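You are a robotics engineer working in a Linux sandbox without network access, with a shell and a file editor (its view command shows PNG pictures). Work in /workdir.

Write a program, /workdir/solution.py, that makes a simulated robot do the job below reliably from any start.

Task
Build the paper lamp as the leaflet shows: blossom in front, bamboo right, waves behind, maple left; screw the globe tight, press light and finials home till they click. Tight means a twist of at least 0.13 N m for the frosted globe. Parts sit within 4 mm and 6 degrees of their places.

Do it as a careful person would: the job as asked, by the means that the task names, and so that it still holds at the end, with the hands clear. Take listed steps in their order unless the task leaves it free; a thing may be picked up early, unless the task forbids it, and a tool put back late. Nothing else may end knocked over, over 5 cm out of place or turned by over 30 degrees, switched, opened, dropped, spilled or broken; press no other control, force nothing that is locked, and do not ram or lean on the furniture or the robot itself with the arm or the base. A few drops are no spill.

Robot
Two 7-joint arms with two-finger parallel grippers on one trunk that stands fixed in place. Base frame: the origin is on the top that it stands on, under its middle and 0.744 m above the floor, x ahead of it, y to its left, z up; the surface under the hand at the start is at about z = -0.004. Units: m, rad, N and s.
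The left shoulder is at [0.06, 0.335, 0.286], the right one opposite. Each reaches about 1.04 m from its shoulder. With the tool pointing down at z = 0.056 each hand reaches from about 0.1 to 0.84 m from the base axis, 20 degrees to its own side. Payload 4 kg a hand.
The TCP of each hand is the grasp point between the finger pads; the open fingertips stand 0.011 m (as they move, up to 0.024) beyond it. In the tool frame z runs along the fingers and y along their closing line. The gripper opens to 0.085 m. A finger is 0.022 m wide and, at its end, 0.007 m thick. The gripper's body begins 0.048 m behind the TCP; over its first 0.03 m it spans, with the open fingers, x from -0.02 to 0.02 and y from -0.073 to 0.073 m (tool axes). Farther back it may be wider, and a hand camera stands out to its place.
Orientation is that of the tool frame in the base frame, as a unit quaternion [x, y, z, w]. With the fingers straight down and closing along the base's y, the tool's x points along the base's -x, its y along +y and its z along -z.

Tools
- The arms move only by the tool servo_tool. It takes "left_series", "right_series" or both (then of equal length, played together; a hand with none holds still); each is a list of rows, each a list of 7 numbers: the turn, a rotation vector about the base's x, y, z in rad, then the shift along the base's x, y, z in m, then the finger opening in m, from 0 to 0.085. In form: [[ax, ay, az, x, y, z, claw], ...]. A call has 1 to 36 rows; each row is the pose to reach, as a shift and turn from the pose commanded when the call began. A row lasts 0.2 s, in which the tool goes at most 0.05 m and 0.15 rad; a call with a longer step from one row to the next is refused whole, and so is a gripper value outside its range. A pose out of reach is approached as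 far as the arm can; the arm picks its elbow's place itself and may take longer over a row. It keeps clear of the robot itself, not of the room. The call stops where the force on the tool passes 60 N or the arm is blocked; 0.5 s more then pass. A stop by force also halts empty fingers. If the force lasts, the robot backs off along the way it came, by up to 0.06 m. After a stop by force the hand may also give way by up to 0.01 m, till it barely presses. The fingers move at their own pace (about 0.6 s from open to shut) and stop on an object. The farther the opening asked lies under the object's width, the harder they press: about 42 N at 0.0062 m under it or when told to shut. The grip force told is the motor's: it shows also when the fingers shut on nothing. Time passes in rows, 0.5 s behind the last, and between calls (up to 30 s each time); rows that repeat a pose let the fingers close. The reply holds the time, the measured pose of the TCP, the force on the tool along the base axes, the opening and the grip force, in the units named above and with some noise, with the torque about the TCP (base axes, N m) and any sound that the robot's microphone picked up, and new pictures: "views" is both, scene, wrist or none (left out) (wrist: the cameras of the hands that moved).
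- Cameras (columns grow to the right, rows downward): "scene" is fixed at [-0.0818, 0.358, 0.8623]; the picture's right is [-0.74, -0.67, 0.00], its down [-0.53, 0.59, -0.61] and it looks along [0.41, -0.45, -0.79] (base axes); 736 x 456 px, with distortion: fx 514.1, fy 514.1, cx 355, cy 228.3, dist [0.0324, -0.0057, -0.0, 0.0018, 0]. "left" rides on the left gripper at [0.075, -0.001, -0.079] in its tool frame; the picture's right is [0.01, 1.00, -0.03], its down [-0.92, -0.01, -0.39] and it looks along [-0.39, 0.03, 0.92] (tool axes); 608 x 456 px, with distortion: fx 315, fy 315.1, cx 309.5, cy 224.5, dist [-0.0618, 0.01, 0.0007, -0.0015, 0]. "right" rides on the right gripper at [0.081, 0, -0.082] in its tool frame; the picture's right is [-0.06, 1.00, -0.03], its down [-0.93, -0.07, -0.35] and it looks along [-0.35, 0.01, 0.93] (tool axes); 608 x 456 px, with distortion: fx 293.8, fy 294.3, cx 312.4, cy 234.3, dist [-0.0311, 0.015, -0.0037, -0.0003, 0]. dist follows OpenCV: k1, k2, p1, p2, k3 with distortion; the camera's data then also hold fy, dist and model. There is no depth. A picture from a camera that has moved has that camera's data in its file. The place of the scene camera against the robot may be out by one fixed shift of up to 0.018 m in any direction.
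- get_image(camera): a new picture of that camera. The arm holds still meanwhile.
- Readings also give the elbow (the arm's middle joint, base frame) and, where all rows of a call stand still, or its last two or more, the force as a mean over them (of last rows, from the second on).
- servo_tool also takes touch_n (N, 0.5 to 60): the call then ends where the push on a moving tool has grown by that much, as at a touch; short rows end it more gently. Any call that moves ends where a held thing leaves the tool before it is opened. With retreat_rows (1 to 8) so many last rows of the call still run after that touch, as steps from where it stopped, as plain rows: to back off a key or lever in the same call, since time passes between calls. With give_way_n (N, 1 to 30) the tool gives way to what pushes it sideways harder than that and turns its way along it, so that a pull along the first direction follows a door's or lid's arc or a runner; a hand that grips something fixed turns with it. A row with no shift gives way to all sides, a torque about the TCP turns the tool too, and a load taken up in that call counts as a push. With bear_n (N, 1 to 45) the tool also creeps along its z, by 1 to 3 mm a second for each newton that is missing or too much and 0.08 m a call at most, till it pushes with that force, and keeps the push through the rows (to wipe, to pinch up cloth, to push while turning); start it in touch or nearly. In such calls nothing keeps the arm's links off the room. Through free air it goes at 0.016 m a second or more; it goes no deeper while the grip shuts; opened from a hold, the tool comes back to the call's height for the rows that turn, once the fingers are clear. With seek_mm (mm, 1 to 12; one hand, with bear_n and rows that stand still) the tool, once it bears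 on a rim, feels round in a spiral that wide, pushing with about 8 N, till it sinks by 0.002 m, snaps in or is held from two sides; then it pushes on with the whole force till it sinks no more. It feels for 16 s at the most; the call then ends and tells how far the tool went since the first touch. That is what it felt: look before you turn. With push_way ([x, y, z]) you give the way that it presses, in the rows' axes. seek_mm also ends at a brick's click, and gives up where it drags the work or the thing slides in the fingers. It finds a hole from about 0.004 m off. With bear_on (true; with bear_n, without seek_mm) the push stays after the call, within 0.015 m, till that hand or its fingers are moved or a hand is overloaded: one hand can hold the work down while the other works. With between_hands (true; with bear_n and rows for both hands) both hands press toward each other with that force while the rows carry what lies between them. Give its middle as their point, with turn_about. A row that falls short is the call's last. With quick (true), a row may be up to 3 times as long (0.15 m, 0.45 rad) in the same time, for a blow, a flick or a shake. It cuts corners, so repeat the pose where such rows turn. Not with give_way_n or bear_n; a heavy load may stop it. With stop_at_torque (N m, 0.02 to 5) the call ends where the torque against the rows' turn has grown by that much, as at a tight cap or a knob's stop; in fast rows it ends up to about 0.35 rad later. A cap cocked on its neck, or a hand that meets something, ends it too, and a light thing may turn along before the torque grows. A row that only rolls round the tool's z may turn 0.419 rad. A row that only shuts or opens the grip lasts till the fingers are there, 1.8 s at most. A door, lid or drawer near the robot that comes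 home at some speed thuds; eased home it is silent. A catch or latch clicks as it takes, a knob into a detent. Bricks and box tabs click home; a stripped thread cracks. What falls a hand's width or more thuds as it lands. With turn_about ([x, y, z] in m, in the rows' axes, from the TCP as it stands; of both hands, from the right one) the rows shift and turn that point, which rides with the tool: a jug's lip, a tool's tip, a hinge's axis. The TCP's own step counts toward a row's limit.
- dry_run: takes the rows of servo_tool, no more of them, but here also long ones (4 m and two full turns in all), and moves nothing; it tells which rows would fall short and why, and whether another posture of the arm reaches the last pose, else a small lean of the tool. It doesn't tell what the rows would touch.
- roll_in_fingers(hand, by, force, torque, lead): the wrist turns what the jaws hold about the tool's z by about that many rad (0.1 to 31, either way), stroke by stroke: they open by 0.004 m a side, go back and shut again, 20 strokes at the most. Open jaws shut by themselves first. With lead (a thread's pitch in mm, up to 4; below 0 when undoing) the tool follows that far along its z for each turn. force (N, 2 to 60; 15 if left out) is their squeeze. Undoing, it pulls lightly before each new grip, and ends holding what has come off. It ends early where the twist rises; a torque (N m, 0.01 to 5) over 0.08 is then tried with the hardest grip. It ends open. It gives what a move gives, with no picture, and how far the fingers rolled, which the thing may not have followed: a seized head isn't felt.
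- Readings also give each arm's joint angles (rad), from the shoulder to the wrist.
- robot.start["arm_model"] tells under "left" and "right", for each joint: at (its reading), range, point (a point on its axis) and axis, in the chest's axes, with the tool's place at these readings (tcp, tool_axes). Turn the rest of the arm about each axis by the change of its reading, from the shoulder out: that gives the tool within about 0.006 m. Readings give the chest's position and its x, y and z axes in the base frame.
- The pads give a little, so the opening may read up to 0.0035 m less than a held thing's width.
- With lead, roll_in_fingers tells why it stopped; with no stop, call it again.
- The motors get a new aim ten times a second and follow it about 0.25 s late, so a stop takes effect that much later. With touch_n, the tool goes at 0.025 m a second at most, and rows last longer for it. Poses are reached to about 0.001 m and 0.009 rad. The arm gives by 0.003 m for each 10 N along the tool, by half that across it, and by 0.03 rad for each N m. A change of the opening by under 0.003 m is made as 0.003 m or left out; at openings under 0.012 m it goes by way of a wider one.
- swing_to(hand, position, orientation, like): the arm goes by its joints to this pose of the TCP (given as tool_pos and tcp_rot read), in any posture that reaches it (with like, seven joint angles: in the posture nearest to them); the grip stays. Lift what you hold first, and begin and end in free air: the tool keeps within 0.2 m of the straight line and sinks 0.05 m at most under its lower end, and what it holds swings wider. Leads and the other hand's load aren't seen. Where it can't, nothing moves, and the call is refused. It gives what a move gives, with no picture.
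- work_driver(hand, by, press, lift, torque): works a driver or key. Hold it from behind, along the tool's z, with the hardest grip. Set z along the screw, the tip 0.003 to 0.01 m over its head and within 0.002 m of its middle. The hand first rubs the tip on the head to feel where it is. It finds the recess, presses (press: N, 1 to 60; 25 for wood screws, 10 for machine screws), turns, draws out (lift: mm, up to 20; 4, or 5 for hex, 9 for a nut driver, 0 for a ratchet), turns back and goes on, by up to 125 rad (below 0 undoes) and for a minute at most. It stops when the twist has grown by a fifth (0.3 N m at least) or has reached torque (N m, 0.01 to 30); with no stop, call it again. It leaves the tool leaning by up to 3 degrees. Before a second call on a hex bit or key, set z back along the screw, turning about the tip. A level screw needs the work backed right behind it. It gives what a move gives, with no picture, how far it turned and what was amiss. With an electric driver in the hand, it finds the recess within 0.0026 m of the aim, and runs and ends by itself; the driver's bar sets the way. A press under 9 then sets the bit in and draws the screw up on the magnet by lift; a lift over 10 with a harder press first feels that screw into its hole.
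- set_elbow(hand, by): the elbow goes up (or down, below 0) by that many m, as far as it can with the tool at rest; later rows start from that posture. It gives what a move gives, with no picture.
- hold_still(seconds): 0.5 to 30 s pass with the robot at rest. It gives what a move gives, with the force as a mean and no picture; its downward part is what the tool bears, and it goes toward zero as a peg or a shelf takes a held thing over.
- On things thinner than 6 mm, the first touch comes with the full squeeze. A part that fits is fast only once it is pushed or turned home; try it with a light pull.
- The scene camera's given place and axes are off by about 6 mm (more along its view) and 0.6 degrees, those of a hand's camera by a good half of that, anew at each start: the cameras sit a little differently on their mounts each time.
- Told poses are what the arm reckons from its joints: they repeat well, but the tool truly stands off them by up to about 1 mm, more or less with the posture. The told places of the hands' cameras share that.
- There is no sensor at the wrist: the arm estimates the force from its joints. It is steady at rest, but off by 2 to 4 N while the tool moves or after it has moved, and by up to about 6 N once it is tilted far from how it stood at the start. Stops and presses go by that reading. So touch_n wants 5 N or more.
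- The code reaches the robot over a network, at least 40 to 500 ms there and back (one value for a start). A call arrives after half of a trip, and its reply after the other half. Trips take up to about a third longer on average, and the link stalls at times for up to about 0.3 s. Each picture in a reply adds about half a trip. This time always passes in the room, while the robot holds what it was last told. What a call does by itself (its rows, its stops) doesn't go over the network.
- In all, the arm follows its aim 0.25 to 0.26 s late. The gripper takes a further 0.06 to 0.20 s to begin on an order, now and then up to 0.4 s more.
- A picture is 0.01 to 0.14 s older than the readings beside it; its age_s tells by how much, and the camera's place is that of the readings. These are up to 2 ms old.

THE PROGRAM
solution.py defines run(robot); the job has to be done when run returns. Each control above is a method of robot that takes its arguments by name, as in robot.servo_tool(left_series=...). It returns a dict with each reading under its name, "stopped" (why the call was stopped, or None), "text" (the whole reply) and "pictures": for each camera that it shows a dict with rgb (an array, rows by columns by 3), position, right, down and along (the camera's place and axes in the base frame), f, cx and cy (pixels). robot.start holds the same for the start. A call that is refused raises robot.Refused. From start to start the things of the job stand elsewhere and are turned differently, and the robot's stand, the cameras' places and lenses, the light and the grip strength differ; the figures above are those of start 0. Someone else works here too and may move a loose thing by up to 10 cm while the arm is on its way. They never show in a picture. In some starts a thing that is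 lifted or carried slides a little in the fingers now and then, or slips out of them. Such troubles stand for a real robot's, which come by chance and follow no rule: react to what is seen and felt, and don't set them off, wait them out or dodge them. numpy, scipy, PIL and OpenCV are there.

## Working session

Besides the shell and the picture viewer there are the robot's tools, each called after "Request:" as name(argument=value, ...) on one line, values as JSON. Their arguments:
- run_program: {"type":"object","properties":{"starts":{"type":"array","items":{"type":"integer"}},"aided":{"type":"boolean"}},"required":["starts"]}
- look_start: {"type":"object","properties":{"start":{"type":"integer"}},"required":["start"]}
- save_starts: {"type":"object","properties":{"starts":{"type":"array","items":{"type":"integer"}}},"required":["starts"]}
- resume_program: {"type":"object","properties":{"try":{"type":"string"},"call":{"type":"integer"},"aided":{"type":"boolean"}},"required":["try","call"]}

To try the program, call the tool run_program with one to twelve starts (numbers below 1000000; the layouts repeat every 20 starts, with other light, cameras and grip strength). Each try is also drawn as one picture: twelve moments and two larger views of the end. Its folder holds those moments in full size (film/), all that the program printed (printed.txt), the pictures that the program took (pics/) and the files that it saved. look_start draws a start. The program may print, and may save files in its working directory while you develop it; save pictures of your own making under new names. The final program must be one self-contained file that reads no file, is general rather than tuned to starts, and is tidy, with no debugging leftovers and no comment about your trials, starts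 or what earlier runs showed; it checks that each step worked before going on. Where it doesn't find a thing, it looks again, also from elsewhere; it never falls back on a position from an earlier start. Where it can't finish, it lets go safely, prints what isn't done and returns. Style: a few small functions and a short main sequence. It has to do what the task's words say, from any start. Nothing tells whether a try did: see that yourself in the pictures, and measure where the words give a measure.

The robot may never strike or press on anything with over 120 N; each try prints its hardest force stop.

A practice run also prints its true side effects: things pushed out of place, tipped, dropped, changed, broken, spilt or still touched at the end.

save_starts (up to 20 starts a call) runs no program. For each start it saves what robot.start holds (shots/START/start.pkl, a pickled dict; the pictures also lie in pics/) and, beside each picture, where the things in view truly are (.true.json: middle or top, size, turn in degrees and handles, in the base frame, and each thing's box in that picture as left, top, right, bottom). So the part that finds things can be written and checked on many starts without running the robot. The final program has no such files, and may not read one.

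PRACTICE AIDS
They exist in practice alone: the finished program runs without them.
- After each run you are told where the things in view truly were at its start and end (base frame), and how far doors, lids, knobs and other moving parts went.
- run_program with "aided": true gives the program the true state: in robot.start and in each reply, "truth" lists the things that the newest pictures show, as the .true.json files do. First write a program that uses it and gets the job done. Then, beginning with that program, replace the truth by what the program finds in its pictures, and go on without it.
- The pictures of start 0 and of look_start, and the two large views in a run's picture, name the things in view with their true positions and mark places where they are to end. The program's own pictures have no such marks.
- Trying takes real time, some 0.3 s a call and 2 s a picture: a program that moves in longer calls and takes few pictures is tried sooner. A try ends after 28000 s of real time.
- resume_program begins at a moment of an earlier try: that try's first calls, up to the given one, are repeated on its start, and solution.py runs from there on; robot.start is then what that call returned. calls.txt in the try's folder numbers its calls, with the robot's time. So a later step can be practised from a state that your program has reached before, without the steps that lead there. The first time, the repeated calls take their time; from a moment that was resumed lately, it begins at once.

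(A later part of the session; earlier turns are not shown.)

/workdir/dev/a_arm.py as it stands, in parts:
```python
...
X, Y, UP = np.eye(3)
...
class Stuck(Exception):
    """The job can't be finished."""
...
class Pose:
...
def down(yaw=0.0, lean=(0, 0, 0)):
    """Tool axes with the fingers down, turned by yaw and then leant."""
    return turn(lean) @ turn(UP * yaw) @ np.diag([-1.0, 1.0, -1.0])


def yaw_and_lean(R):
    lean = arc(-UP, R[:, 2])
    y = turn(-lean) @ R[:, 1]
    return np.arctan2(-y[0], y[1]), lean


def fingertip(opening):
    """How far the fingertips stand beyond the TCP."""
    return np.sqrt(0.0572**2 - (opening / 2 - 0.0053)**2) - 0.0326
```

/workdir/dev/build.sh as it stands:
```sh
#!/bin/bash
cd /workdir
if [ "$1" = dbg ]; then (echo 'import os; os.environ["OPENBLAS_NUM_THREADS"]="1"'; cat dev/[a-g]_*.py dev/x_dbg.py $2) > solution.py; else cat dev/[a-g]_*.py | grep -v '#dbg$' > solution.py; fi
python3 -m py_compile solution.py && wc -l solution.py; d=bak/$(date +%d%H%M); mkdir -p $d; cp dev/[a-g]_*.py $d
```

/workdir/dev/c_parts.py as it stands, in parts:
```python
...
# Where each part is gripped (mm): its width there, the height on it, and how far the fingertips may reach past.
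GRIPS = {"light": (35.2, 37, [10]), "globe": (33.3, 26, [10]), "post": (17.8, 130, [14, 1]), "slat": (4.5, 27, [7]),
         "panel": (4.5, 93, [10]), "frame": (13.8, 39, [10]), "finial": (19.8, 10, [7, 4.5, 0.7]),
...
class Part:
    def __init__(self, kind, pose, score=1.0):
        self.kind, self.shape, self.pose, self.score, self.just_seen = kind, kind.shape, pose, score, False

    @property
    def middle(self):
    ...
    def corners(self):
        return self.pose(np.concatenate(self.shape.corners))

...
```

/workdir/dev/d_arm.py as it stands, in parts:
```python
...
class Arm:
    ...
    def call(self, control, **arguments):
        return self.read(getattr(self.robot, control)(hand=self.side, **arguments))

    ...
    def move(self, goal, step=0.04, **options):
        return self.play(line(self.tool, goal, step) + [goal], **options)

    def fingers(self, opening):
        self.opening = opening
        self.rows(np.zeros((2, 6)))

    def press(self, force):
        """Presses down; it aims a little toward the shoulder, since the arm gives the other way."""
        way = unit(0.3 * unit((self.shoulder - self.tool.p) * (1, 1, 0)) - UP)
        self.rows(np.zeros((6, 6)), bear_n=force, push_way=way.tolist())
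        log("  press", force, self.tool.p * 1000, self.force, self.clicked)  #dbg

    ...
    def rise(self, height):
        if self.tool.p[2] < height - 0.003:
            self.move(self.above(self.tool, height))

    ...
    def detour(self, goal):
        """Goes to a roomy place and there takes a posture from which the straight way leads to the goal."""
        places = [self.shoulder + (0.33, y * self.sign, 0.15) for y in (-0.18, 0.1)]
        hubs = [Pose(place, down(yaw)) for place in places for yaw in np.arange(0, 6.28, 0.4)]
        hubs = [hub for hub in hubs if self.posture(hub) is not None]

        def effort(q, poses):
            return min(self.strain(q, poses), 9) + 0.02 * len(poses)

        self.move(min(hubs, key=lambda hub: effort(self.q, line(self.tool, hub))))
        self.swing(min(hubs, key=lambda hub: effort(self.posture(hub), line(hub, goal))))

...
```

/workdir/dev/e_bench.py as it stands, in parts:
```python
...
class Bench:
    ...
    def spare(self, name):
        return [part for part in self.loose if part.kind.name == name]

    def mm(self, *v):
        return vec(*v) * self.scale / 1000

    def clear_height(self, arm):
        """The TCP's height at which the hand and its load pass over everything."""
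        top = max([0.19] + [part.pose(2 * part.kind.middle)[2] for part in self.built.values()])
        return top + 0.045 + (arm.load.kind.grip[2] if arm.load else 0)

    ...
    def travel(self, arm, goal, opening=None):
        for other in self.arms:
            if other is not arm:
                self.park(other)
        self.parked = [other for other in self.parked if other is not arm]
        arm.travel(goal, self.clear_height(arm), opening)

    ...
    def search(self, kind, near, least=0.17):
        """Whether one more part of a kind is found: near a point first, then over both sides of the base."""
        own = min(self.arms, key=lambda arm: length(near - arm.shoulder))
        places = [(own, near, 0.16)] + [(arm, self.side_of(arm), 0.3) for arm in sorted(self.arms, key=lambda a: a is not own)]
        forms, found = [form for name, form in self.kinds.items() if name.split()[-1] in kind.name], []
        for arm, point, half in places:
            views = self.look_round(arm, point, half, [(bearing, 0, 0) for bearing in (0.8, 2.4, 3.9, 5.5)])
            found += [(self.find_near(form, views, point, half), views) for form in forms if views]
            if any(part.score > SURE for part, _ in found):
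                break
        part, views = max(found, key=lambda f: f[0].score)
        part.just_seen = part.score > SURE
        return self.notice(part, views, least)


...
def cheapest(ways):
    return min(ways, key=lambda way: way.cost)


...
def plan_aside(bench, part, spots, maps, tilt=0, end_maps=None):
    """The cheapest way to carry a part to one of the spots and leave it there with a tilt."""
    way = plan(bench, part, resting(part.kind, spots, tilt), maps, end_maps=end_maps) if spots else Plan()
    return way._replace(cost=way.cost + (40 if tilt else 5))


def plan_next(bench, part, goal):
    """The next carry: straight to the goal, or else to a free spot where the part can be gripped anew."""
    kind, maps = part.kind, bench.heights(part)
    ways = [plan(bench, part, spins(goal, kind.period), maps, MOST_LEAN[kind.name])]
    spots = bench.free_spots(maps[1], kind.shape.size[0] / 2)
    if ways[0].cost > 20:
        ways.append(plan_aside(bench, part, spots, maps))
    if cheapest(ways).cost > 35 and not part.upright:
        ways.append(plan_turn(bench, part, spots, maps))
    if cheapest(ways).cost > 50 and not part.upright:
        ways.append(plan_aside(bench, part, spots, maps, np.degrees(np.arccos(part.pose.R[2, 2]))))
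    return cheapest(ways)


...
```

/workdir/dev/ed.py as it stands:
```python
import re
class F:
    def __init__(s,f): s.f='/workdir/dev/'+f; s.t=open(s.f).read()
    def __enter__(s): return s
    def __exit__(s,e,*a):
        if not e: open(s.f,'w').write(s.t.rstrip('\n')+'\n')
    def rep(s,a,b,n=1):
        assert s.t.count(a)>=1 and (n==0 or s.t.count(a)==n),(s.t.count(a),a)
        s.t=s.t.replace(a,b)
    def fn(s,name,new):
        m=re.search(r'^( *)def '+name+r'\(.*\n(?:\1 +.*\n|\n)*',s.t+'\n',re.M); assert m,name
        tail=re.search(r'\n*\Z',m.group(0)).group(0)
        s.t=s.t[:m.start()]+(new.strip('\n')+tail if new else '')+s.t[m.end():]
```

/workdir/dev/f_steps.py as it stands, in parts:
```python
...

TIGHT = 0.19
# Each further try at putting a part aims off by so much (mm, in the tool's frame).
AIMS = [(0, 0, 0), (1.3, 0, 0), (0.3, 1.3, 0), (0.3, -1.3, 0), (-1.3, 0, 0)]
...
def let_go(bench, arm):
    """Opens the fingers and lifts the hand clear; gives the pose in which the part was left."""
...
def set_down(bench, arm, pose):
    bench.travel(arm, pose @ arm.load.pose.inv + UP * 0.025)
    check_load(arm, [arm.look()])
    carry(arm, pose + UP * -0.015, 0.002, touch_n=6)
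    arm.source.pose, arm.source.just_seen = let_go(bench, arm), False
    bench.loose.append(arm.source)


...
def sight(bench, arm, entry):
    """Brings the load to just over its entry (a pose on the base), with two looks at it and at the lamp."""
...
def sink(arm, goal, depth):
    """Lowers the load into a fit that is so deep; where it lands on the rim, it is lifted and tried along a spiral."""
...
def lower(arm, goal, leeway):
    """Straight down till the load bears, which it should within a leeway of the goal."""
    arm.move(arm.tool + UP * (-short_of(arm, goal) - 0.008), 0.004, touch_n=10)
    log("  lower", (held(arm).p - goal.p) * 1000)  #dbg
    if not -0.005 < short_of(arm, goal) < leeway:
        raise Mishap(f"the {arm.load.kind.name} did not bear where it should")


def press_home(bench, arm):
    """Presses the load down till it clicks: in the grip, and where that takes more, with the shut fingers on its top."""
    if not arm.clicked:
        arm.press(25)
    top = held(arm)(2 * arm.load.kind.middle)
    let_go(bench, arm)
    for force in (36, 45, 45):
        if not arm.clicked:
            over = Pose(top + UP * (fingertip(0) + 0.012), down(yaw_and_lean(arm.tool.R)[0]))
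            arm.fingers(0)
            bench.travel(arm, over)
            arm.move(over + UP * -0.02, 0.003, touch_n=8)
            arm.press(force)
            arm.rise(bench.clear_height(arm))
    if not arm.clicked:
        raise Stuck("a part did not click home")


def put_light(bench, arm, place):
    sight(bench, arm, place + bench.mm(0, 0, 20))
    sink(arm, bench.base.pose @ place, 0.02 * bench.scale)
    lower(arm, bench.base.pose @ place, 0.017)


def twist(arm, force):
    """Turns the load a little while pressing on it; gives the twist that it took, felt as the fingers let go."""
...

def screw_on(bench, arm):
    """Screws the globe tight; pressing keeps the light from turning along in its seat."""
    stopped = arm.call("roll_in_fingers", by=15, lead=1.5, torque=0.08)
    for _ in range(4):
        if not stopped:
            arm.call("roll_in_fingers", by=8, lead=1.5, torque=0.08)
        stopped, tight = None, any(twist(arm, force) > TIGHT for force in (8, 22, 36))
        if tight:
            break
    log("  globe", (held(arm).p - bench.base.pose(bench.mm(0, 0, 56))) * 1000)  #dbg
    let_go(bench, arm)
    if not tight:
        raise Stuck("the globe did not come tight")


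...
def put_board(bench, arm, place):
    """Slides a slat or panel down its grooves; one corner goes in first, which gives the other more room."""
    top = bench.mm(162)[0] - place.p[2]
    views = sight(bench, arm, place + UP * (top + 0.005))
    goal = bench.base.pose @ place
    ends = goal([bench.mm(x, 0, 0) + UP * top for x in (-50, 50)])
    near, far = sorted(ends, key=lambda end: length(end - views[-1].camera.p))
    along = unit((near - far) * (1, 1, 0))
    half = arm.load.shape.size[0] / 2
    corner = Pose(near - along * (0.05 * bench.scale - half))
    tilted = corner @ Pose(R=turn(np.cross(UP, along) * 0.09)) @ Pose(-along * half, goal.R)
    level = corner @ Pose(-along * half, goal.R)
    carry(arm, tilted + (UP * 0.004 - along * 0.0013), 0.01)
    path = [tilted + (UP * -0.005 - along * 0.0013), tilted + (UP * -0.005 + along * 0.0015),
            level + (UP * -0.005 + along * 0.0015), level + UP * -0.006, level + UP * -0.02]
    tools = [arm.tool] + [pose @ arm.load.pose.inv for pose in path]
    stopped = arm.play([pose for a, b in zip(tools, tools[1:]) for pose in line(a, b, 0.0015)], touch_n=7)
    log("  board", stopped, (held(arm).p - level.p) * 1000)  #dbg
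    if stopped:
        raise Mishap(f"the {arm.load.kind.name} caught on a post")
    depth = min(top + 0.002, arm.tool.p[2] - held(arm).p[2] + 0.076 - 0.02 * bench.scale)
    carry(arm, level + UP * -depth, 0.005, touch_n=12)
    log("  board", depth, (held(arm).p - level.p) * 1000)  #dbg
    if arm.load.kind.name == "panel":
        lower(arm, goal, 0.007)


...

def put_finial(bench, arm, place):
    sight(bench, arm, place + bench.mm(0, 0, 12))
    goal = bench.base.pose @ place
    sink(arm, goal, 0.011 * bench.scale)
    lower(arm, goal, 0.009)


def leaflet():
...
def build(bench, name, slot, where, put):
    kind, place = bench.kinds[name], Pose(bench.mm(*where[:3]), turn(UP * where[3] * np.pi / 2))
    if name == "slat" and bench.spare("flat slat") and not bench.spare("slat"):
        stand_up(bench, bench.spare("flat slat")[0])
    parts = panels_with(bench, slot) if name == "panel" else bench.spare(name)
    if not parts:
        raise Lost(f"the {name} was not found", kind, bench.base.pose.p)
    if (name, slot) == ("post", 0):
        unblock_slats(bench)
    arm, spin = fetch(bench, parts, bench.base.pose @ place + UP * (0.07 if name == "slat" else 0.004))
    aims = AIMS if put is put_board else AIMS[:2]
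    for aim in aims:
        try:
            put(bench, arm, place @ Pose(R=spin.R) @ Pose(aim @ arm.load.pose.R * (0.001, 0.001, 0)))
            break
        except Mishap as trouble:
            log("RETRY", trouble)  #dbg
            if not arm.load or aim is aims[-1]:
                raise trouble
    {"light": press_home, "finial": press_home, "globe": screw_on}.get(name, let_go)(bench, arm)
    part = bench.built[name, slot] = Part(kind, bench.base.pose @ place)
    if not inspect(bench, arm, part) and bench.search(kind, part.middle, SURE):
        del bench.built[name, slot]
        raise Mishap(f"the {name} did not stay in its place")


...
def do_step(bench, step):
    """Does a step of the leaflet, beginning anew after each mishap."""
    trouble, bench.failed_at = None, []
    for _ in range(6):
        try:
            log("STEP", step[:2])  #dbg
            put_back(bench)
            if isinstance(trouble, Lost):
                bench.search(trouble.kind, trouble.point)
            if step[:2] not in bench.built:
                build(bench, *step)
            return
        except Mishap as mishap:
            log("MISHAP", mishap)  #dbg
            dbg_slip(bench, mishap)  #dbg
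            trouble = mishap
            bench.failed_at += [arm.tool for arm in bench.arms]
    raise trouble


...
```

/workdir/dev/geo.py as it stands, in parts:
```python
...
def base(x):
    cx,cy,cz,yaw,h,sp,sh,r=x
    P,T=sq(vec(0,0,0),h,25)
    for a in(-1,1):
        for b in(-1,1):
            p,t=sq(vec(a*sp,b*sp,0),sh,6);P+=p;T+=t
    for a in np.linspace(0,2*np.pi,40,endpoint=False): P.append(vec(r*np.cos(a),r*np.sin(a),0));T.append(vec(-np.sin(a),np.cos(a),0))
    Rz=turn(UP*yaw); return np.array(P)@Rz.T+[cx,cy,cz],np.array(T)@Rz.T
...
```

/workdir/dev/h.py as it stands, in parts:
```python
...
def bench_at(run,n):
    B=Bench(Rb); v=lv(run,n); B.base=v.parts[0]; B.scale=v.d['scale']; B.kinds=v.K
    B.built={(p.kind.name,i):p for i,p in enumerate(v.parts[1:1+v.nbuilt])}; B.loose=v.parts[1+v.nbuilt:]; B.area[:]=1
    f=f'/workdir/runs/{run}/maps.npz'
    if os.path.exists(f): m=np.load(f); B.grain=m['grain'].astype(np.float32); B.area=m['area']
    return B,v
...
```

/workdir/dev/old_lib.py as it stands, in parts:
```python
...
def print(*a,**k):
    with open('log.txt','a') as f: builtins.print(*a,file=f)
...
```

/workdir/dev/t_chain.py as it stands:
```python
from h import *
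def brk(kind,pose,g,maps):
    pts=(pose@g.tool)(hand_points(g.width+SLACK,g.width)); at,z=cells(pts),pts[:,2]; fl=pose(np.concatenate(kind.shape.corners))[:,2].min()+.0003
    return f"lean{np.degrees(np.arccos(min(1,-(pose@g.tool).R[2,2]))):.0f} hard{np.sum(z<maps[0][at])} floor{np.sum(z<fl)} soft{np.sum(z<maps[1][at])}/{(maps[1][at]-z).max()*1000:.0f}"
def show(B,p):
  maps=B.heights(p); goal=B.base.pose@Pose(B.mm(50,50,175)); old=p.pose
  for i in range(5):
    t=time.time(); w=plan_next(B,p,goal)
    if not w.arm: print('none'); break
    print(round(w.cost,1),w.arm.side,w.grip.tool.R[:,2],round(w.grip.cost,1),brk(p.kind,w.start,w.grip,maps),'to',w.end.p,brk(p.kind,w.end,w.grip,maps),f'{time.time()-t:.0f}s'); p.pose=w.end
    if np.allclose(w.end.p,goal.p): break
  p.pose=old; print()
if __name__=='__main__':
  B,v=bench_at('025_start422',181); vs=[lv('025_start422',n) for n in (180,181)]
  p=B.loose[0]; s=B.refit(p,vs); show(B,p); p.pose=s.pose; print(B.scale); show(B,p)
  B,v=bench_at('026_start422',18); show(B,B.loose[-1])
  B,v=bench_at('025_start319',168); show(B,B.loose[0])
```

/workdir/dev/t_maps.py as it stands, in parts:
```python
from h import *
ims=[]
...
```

```bash
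cd /workdir/dev; python3 - <<'E'
from ed import F
with F('e_bench.py') as f:
    f.rep("(40 if tilt else 5)","(70 if tilt else 5)")
    f.rep("cheapest(ways).cost > 50 and","cheapest(ways).cost > 80 and")
with F('f_steps.py') as f:
    f.rep("along * 0.0015","along * 0.0021",2)
    f.fn("put_finial",'''
def put_finial(bench, arm, place):
    sight(bench, arm, place + bench.mm(0, 0, 12))
    sink(arm, bench.base.pose @ place, 0.0095 * bench.scale)
    lower(arm, bench.base.pose @ place, 0.0055)
    arm.press(25)
''')
    f.rep('''    lower(arm, bench.base.pose @ place, 0.017)
''','''    lower(arm, bench.base.pose @ place, 0.017)
    arm.press(25)
''')
    f.fn("press_home",'''
def press_home(bench, part):
    """Where a part has not clicked in the grip, presses on its top with the shut fingers till it does."""
    arm = part.arm
    for force in (36, 45, 45):
        if not arm.clicked:
            over = Pose(part.pose(2 * part.kind.middle) + UP * (fingertip(0) + 0.02), down(part.hand_yaw))
            arm.fingers(0)
            bench.travel(arm, over)
            arm.move(over + UP * -0.025, 0.003, touch_n=8)
            arm.press(force)
            arm.rise(bench.clear_height(arm))
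    if not arm.clicked:
        raise Stuck(f"the {part.kind.name} did not click home")
''')
E
cat > t_tmp.py <<'E'
from t_chain import *
for n in (22,26,50):
  B,v=bench_at('028_start508',n); show(B,B.spare('globe')[0])
E
python3 t_tmp.py; python3 t_maps.py 028/508:26
```

```text
69.9 right [ 0.  1. -0.] 6 lean30 hard0 floor0 soft280/11 to [ 0.49 -0.17  0.01] lean0 hard0 floor0 soft0/-15 3s
49.1 left [ 0.71  0.   -0.71] 0.0 lean45 hard0 floor10 soft0/-1 to [ 0.41 -0.29 -0.  ] lean45 hard0 floor0 soft0/-4 1s
1.8 right [ 0.  0. -1.] 0.0 lean0 hard0 floor0 soft0/-5 to [ 0.36 -0.14  0.16] lean0 hard0 floor0 soft0/-113 0s

51.5 left [ 0.71  0.   -0.71] 0.0 lean45 hard10 floor10 soft14/2 to [ 0.41 -0.29 -0.  ] lean45 hard0 floor0 soft0/-4 1s
1.8 right [ 0.  0. -1.] 0.0 lean0 hard0 floor0 soft0/-5 to [ 0.36 -0.14  0.16] lean0 hard0 floor0 soft0/-113 0s

51.4 left [ 0.71  0.   -0.71] 0.0 lean45 hard10 floor10 soft10/1 to [ 0.41 -0.29 -0.  ] lean45 hard0 floor0 soft0/-4 1s
1.8 right [ 0.  0. -1.] 0.0 lean0 hard0 floor0 soft0/-5 to [ 0.36 -0.14  0.16] lean0 hard0 floor0 soft0/-113 0s
```

View /workdir/v/m.jpg

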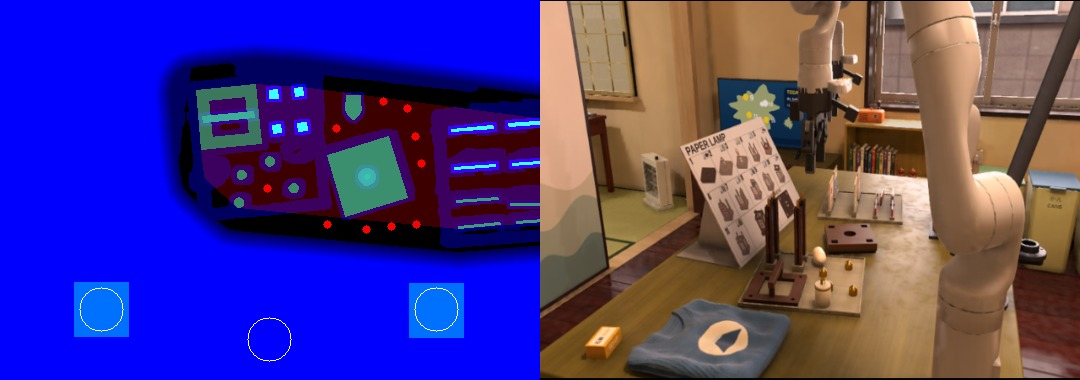

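```bash
cd /workdir/dev; python3 - <<'E'
from ed import F
with F('c_parts.py') as f:
    f.rep('"globe": (33.3, 26, [10])','"globe": (33.3, 26, [10, 7])')
    f.rep('''kind, kind.shape, pose, score, False
''','''kind, kind.shape, pose, score, False
        self.ink = self.put_by = None
''')
with F('f_steps.py') as f:
    f.rep("    arm = part.arm\n","    arm, yaw = part.put_by\n")
    f.rep("down(part.hand_yaw)","down(yaw)")
    f.rep('''    {"light": press_home, "finial": press_home, "globe": screw_on}.get(name, let_go)(bench, arm)
    part = bench.built[name, slot] = Part(kind, bench.base.pose @ place)
''','''    if name == "globe":
        screw_tight(arm)
    let_go(bench, arm)
    part = bench.built[name, slot] = Part(kind, bench.base.pose @ place)
    part.put_by = arm, yaw_and_lean(arm.tool.R)[0]
''')
    f.rep('''                build(bench, *step)
''','''                build(bench, *step)
            if step[0] in ("light", "finial"):
                press_home(bench, bench.built[step[:2]])
''')
    f.fn("screw_on",'''
def screw_tight(arm):
    """Screws the globe tight and lets go of it; pressing keeps the light from turning along in its seat."""
    stopped = arm.call("roll_in_fingers", by=15, lead=1.5, torque=0.08)
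    for _ in range(4):
        if not stopped:
            arm.call("roll_in_fingers", by=8, lead=1.5, torque=0.08)
        if any(twist(arm, force) > TIGHT for force in (8, 22, 36)):
            return
        stopped = None
    arm.load = None
    raise Stuck("the globe did not come tight")
''')
    f.rep('''    arm.source.pose, arm.source.just_seen = let_go(bench, arm), False
    bench.loose.append(arm.source)
''','''    part = arm.source
    part.pose, part.just_seen = let_go(bench, arm), False
    part.pose += UP * max(0, bench.base.pose.p[2] - part.corners[:, 2].min())
    bench.loose.append(part)
''')
E
grep -h "twist\|  globe" ../runs/028*/log.txt | grep -v rolled | awk '{if($3=="twist") printf "%s:%s ",$4,$5; else print $4,$5,$6}'; grep -h "fingers rolled" ../runs/028*/log.txt | sed 's/.*fingers rolled//' | cut -c1-90; grep -h "press" ../runs/028*/log.txt | awk '{print $4,$NF}' | sort | uniq -c
```

```text
8:0.100 22:0.480 [-0.0 1.5 1.2]
8:0.140 22:0.410 [1.2 -0.6 1.2]
8:0.130 22:0.130 36:0.300 [-1.2 -1.5 0.9]
8:0.150 22:0.160 36:0.280 [-0.0 -0.2 1.1]
8:0.180 22:0.360 [-0.8 1.2 2.0]
8:0.180 22:0.190 36:0.480 [-0.2 0.8 2.7]
8:0.260 [3.1 -2.7 3.5]
8:0.100 22:0.180 36:0.130 8:0.110 22:0.090 36:0.160 8:0.100 22:0.160 36:0.200 [-0.9 -1.5 2.9]
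8:0.140 22:0.560 [-0.3 -0.9 1.2]
8:0.170 22:0.220 [-0.1 0.4 3.4]
8:0.140 22:0.470 [0.9 -0.0 1.9]
8:0.110 22:0.160 36:0.550 [2.1 -1.1 2.3]
: 14.992|strokes: 6
: 7.365|strokes: 5|stopped: the twist at the wrist rose to the torque asked for
: 14.992|strokes: 6
: 4.363|strokes: 4|stopped: the twist at the wrist rose to the torque asked for
: 14.992|strokes: 6
: 3.526|strokes: 3|stopped: the twist at the wrist rose to the torque asked for
: 14.992|strokes: 6
: 6.859|strokes: 4|stopped: the twist at the wrist rose to the torque asked for
: 14.992|strokes: 6
: 2.094|strokes: 3|stopped: the twist at the wrist rose to the torque asked for
: 14.992|strokes: 6
: 3.735|strokes: 4|stopped: the twist at the wrist rose to the torque asked for
: 14.992|strokes: 6
: 2.88|strokes: 4|stopped: the twist at the wrist rose to the torque asked for
: 14.992|strokes: 6
: 7.505|strokes: 5|stopped: the twist at the wrist rose to the torque asked for
: 0.035|strokes: 2|stopped: the twist at the wrist rose to the torque asked for
: 0.052|strokes: 2|stopped: the twist at the wrist rose to the torque asked for
: 14.992|strokes: 6
: 2.845|strokes: 4|stopped: the twist at the wrist rose to the torque asked for
: 14.992|strokes: 6
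: 1.1|strokes: 3|stopped: the twist at the wrist rose to the torque asked for
: 14.992|strokes: 6
: 1.658|strokes: 3|stopped: the twist at the wrist rose to the torque asked for
: 14.992|strokes: 6
: 4.643|strokes: 4|stopped: the twist at the wrist rose to the torque asked for
     18 25 False
     20 25 True
      1 36 False
     15 36 True
      2 45 False
```

```bash
cd /workdir/dev; grep -l crack ../runs/*/log.txt; python3 - <<'E'
from ed import F
with F('f_steps.py') as f:
    f.rep("TIGHT = 0.19\n","TIGHT = 0.13\n")
    f.fn("screw_tight",'''
def screw_tight(arm):
    """Screws the globe tight, with a margin; pressing keeps the light from turning along in its seat."""
    arm.call("roll_in_fingers", by=15, lead=1.5, torque=0.08)
    for margin in (0.11, 0.06, 0.03, 0.015):
        arm.call("roll_in_fingers", by=9, lead=1.5, torque=0.08)
        if any(twist(arm, force) > TIGHT + margin for force in (8, 22, 36)):
            return
    arm.load = None
    raise Stuck("the globe did not come tight")
''')
E
python3 -c "
import cv2
im=cv2.imread('/workdir/runs/028_start517/film.png'); print(im.shape); cv2.imwrite('/workdir/v/m.jpg',cv2.resize(im[600:],None,fx=1.3,fy=1.3))"
```

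```text
(1000, 1280, 3)
```

View /workdir/v/m.jpg

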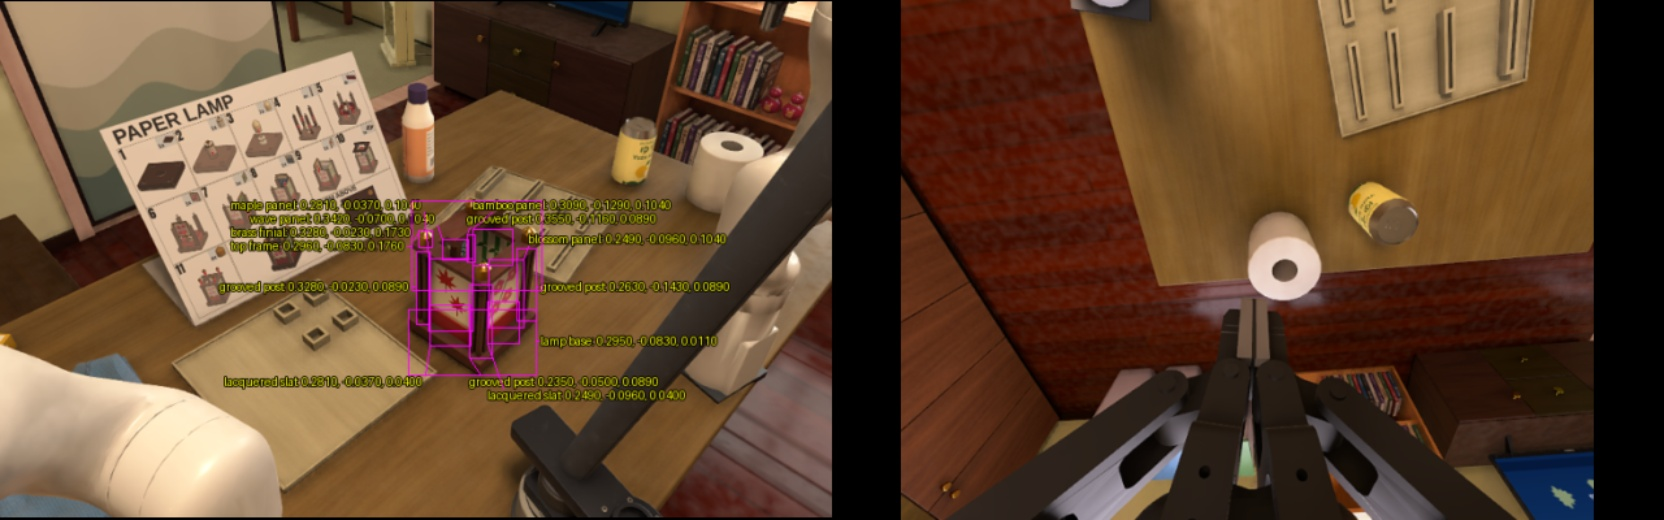

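```bash
cd /workdir/dev; python3 - <<'E'
from ed import F
with F('e_bench.py') as f:
    f.rep('''        part, views = max(found, key=lambda f: f[0].score)
''','''        part, views = max(found, key=lambda f: f[0].score, default=(Part(kind, Pose(), 0), []))
''')
E
./build.sh dbg; python3 -m pyflakes ../solution.py 2>/dev/null | head
```

```text
1640 solution.py
```

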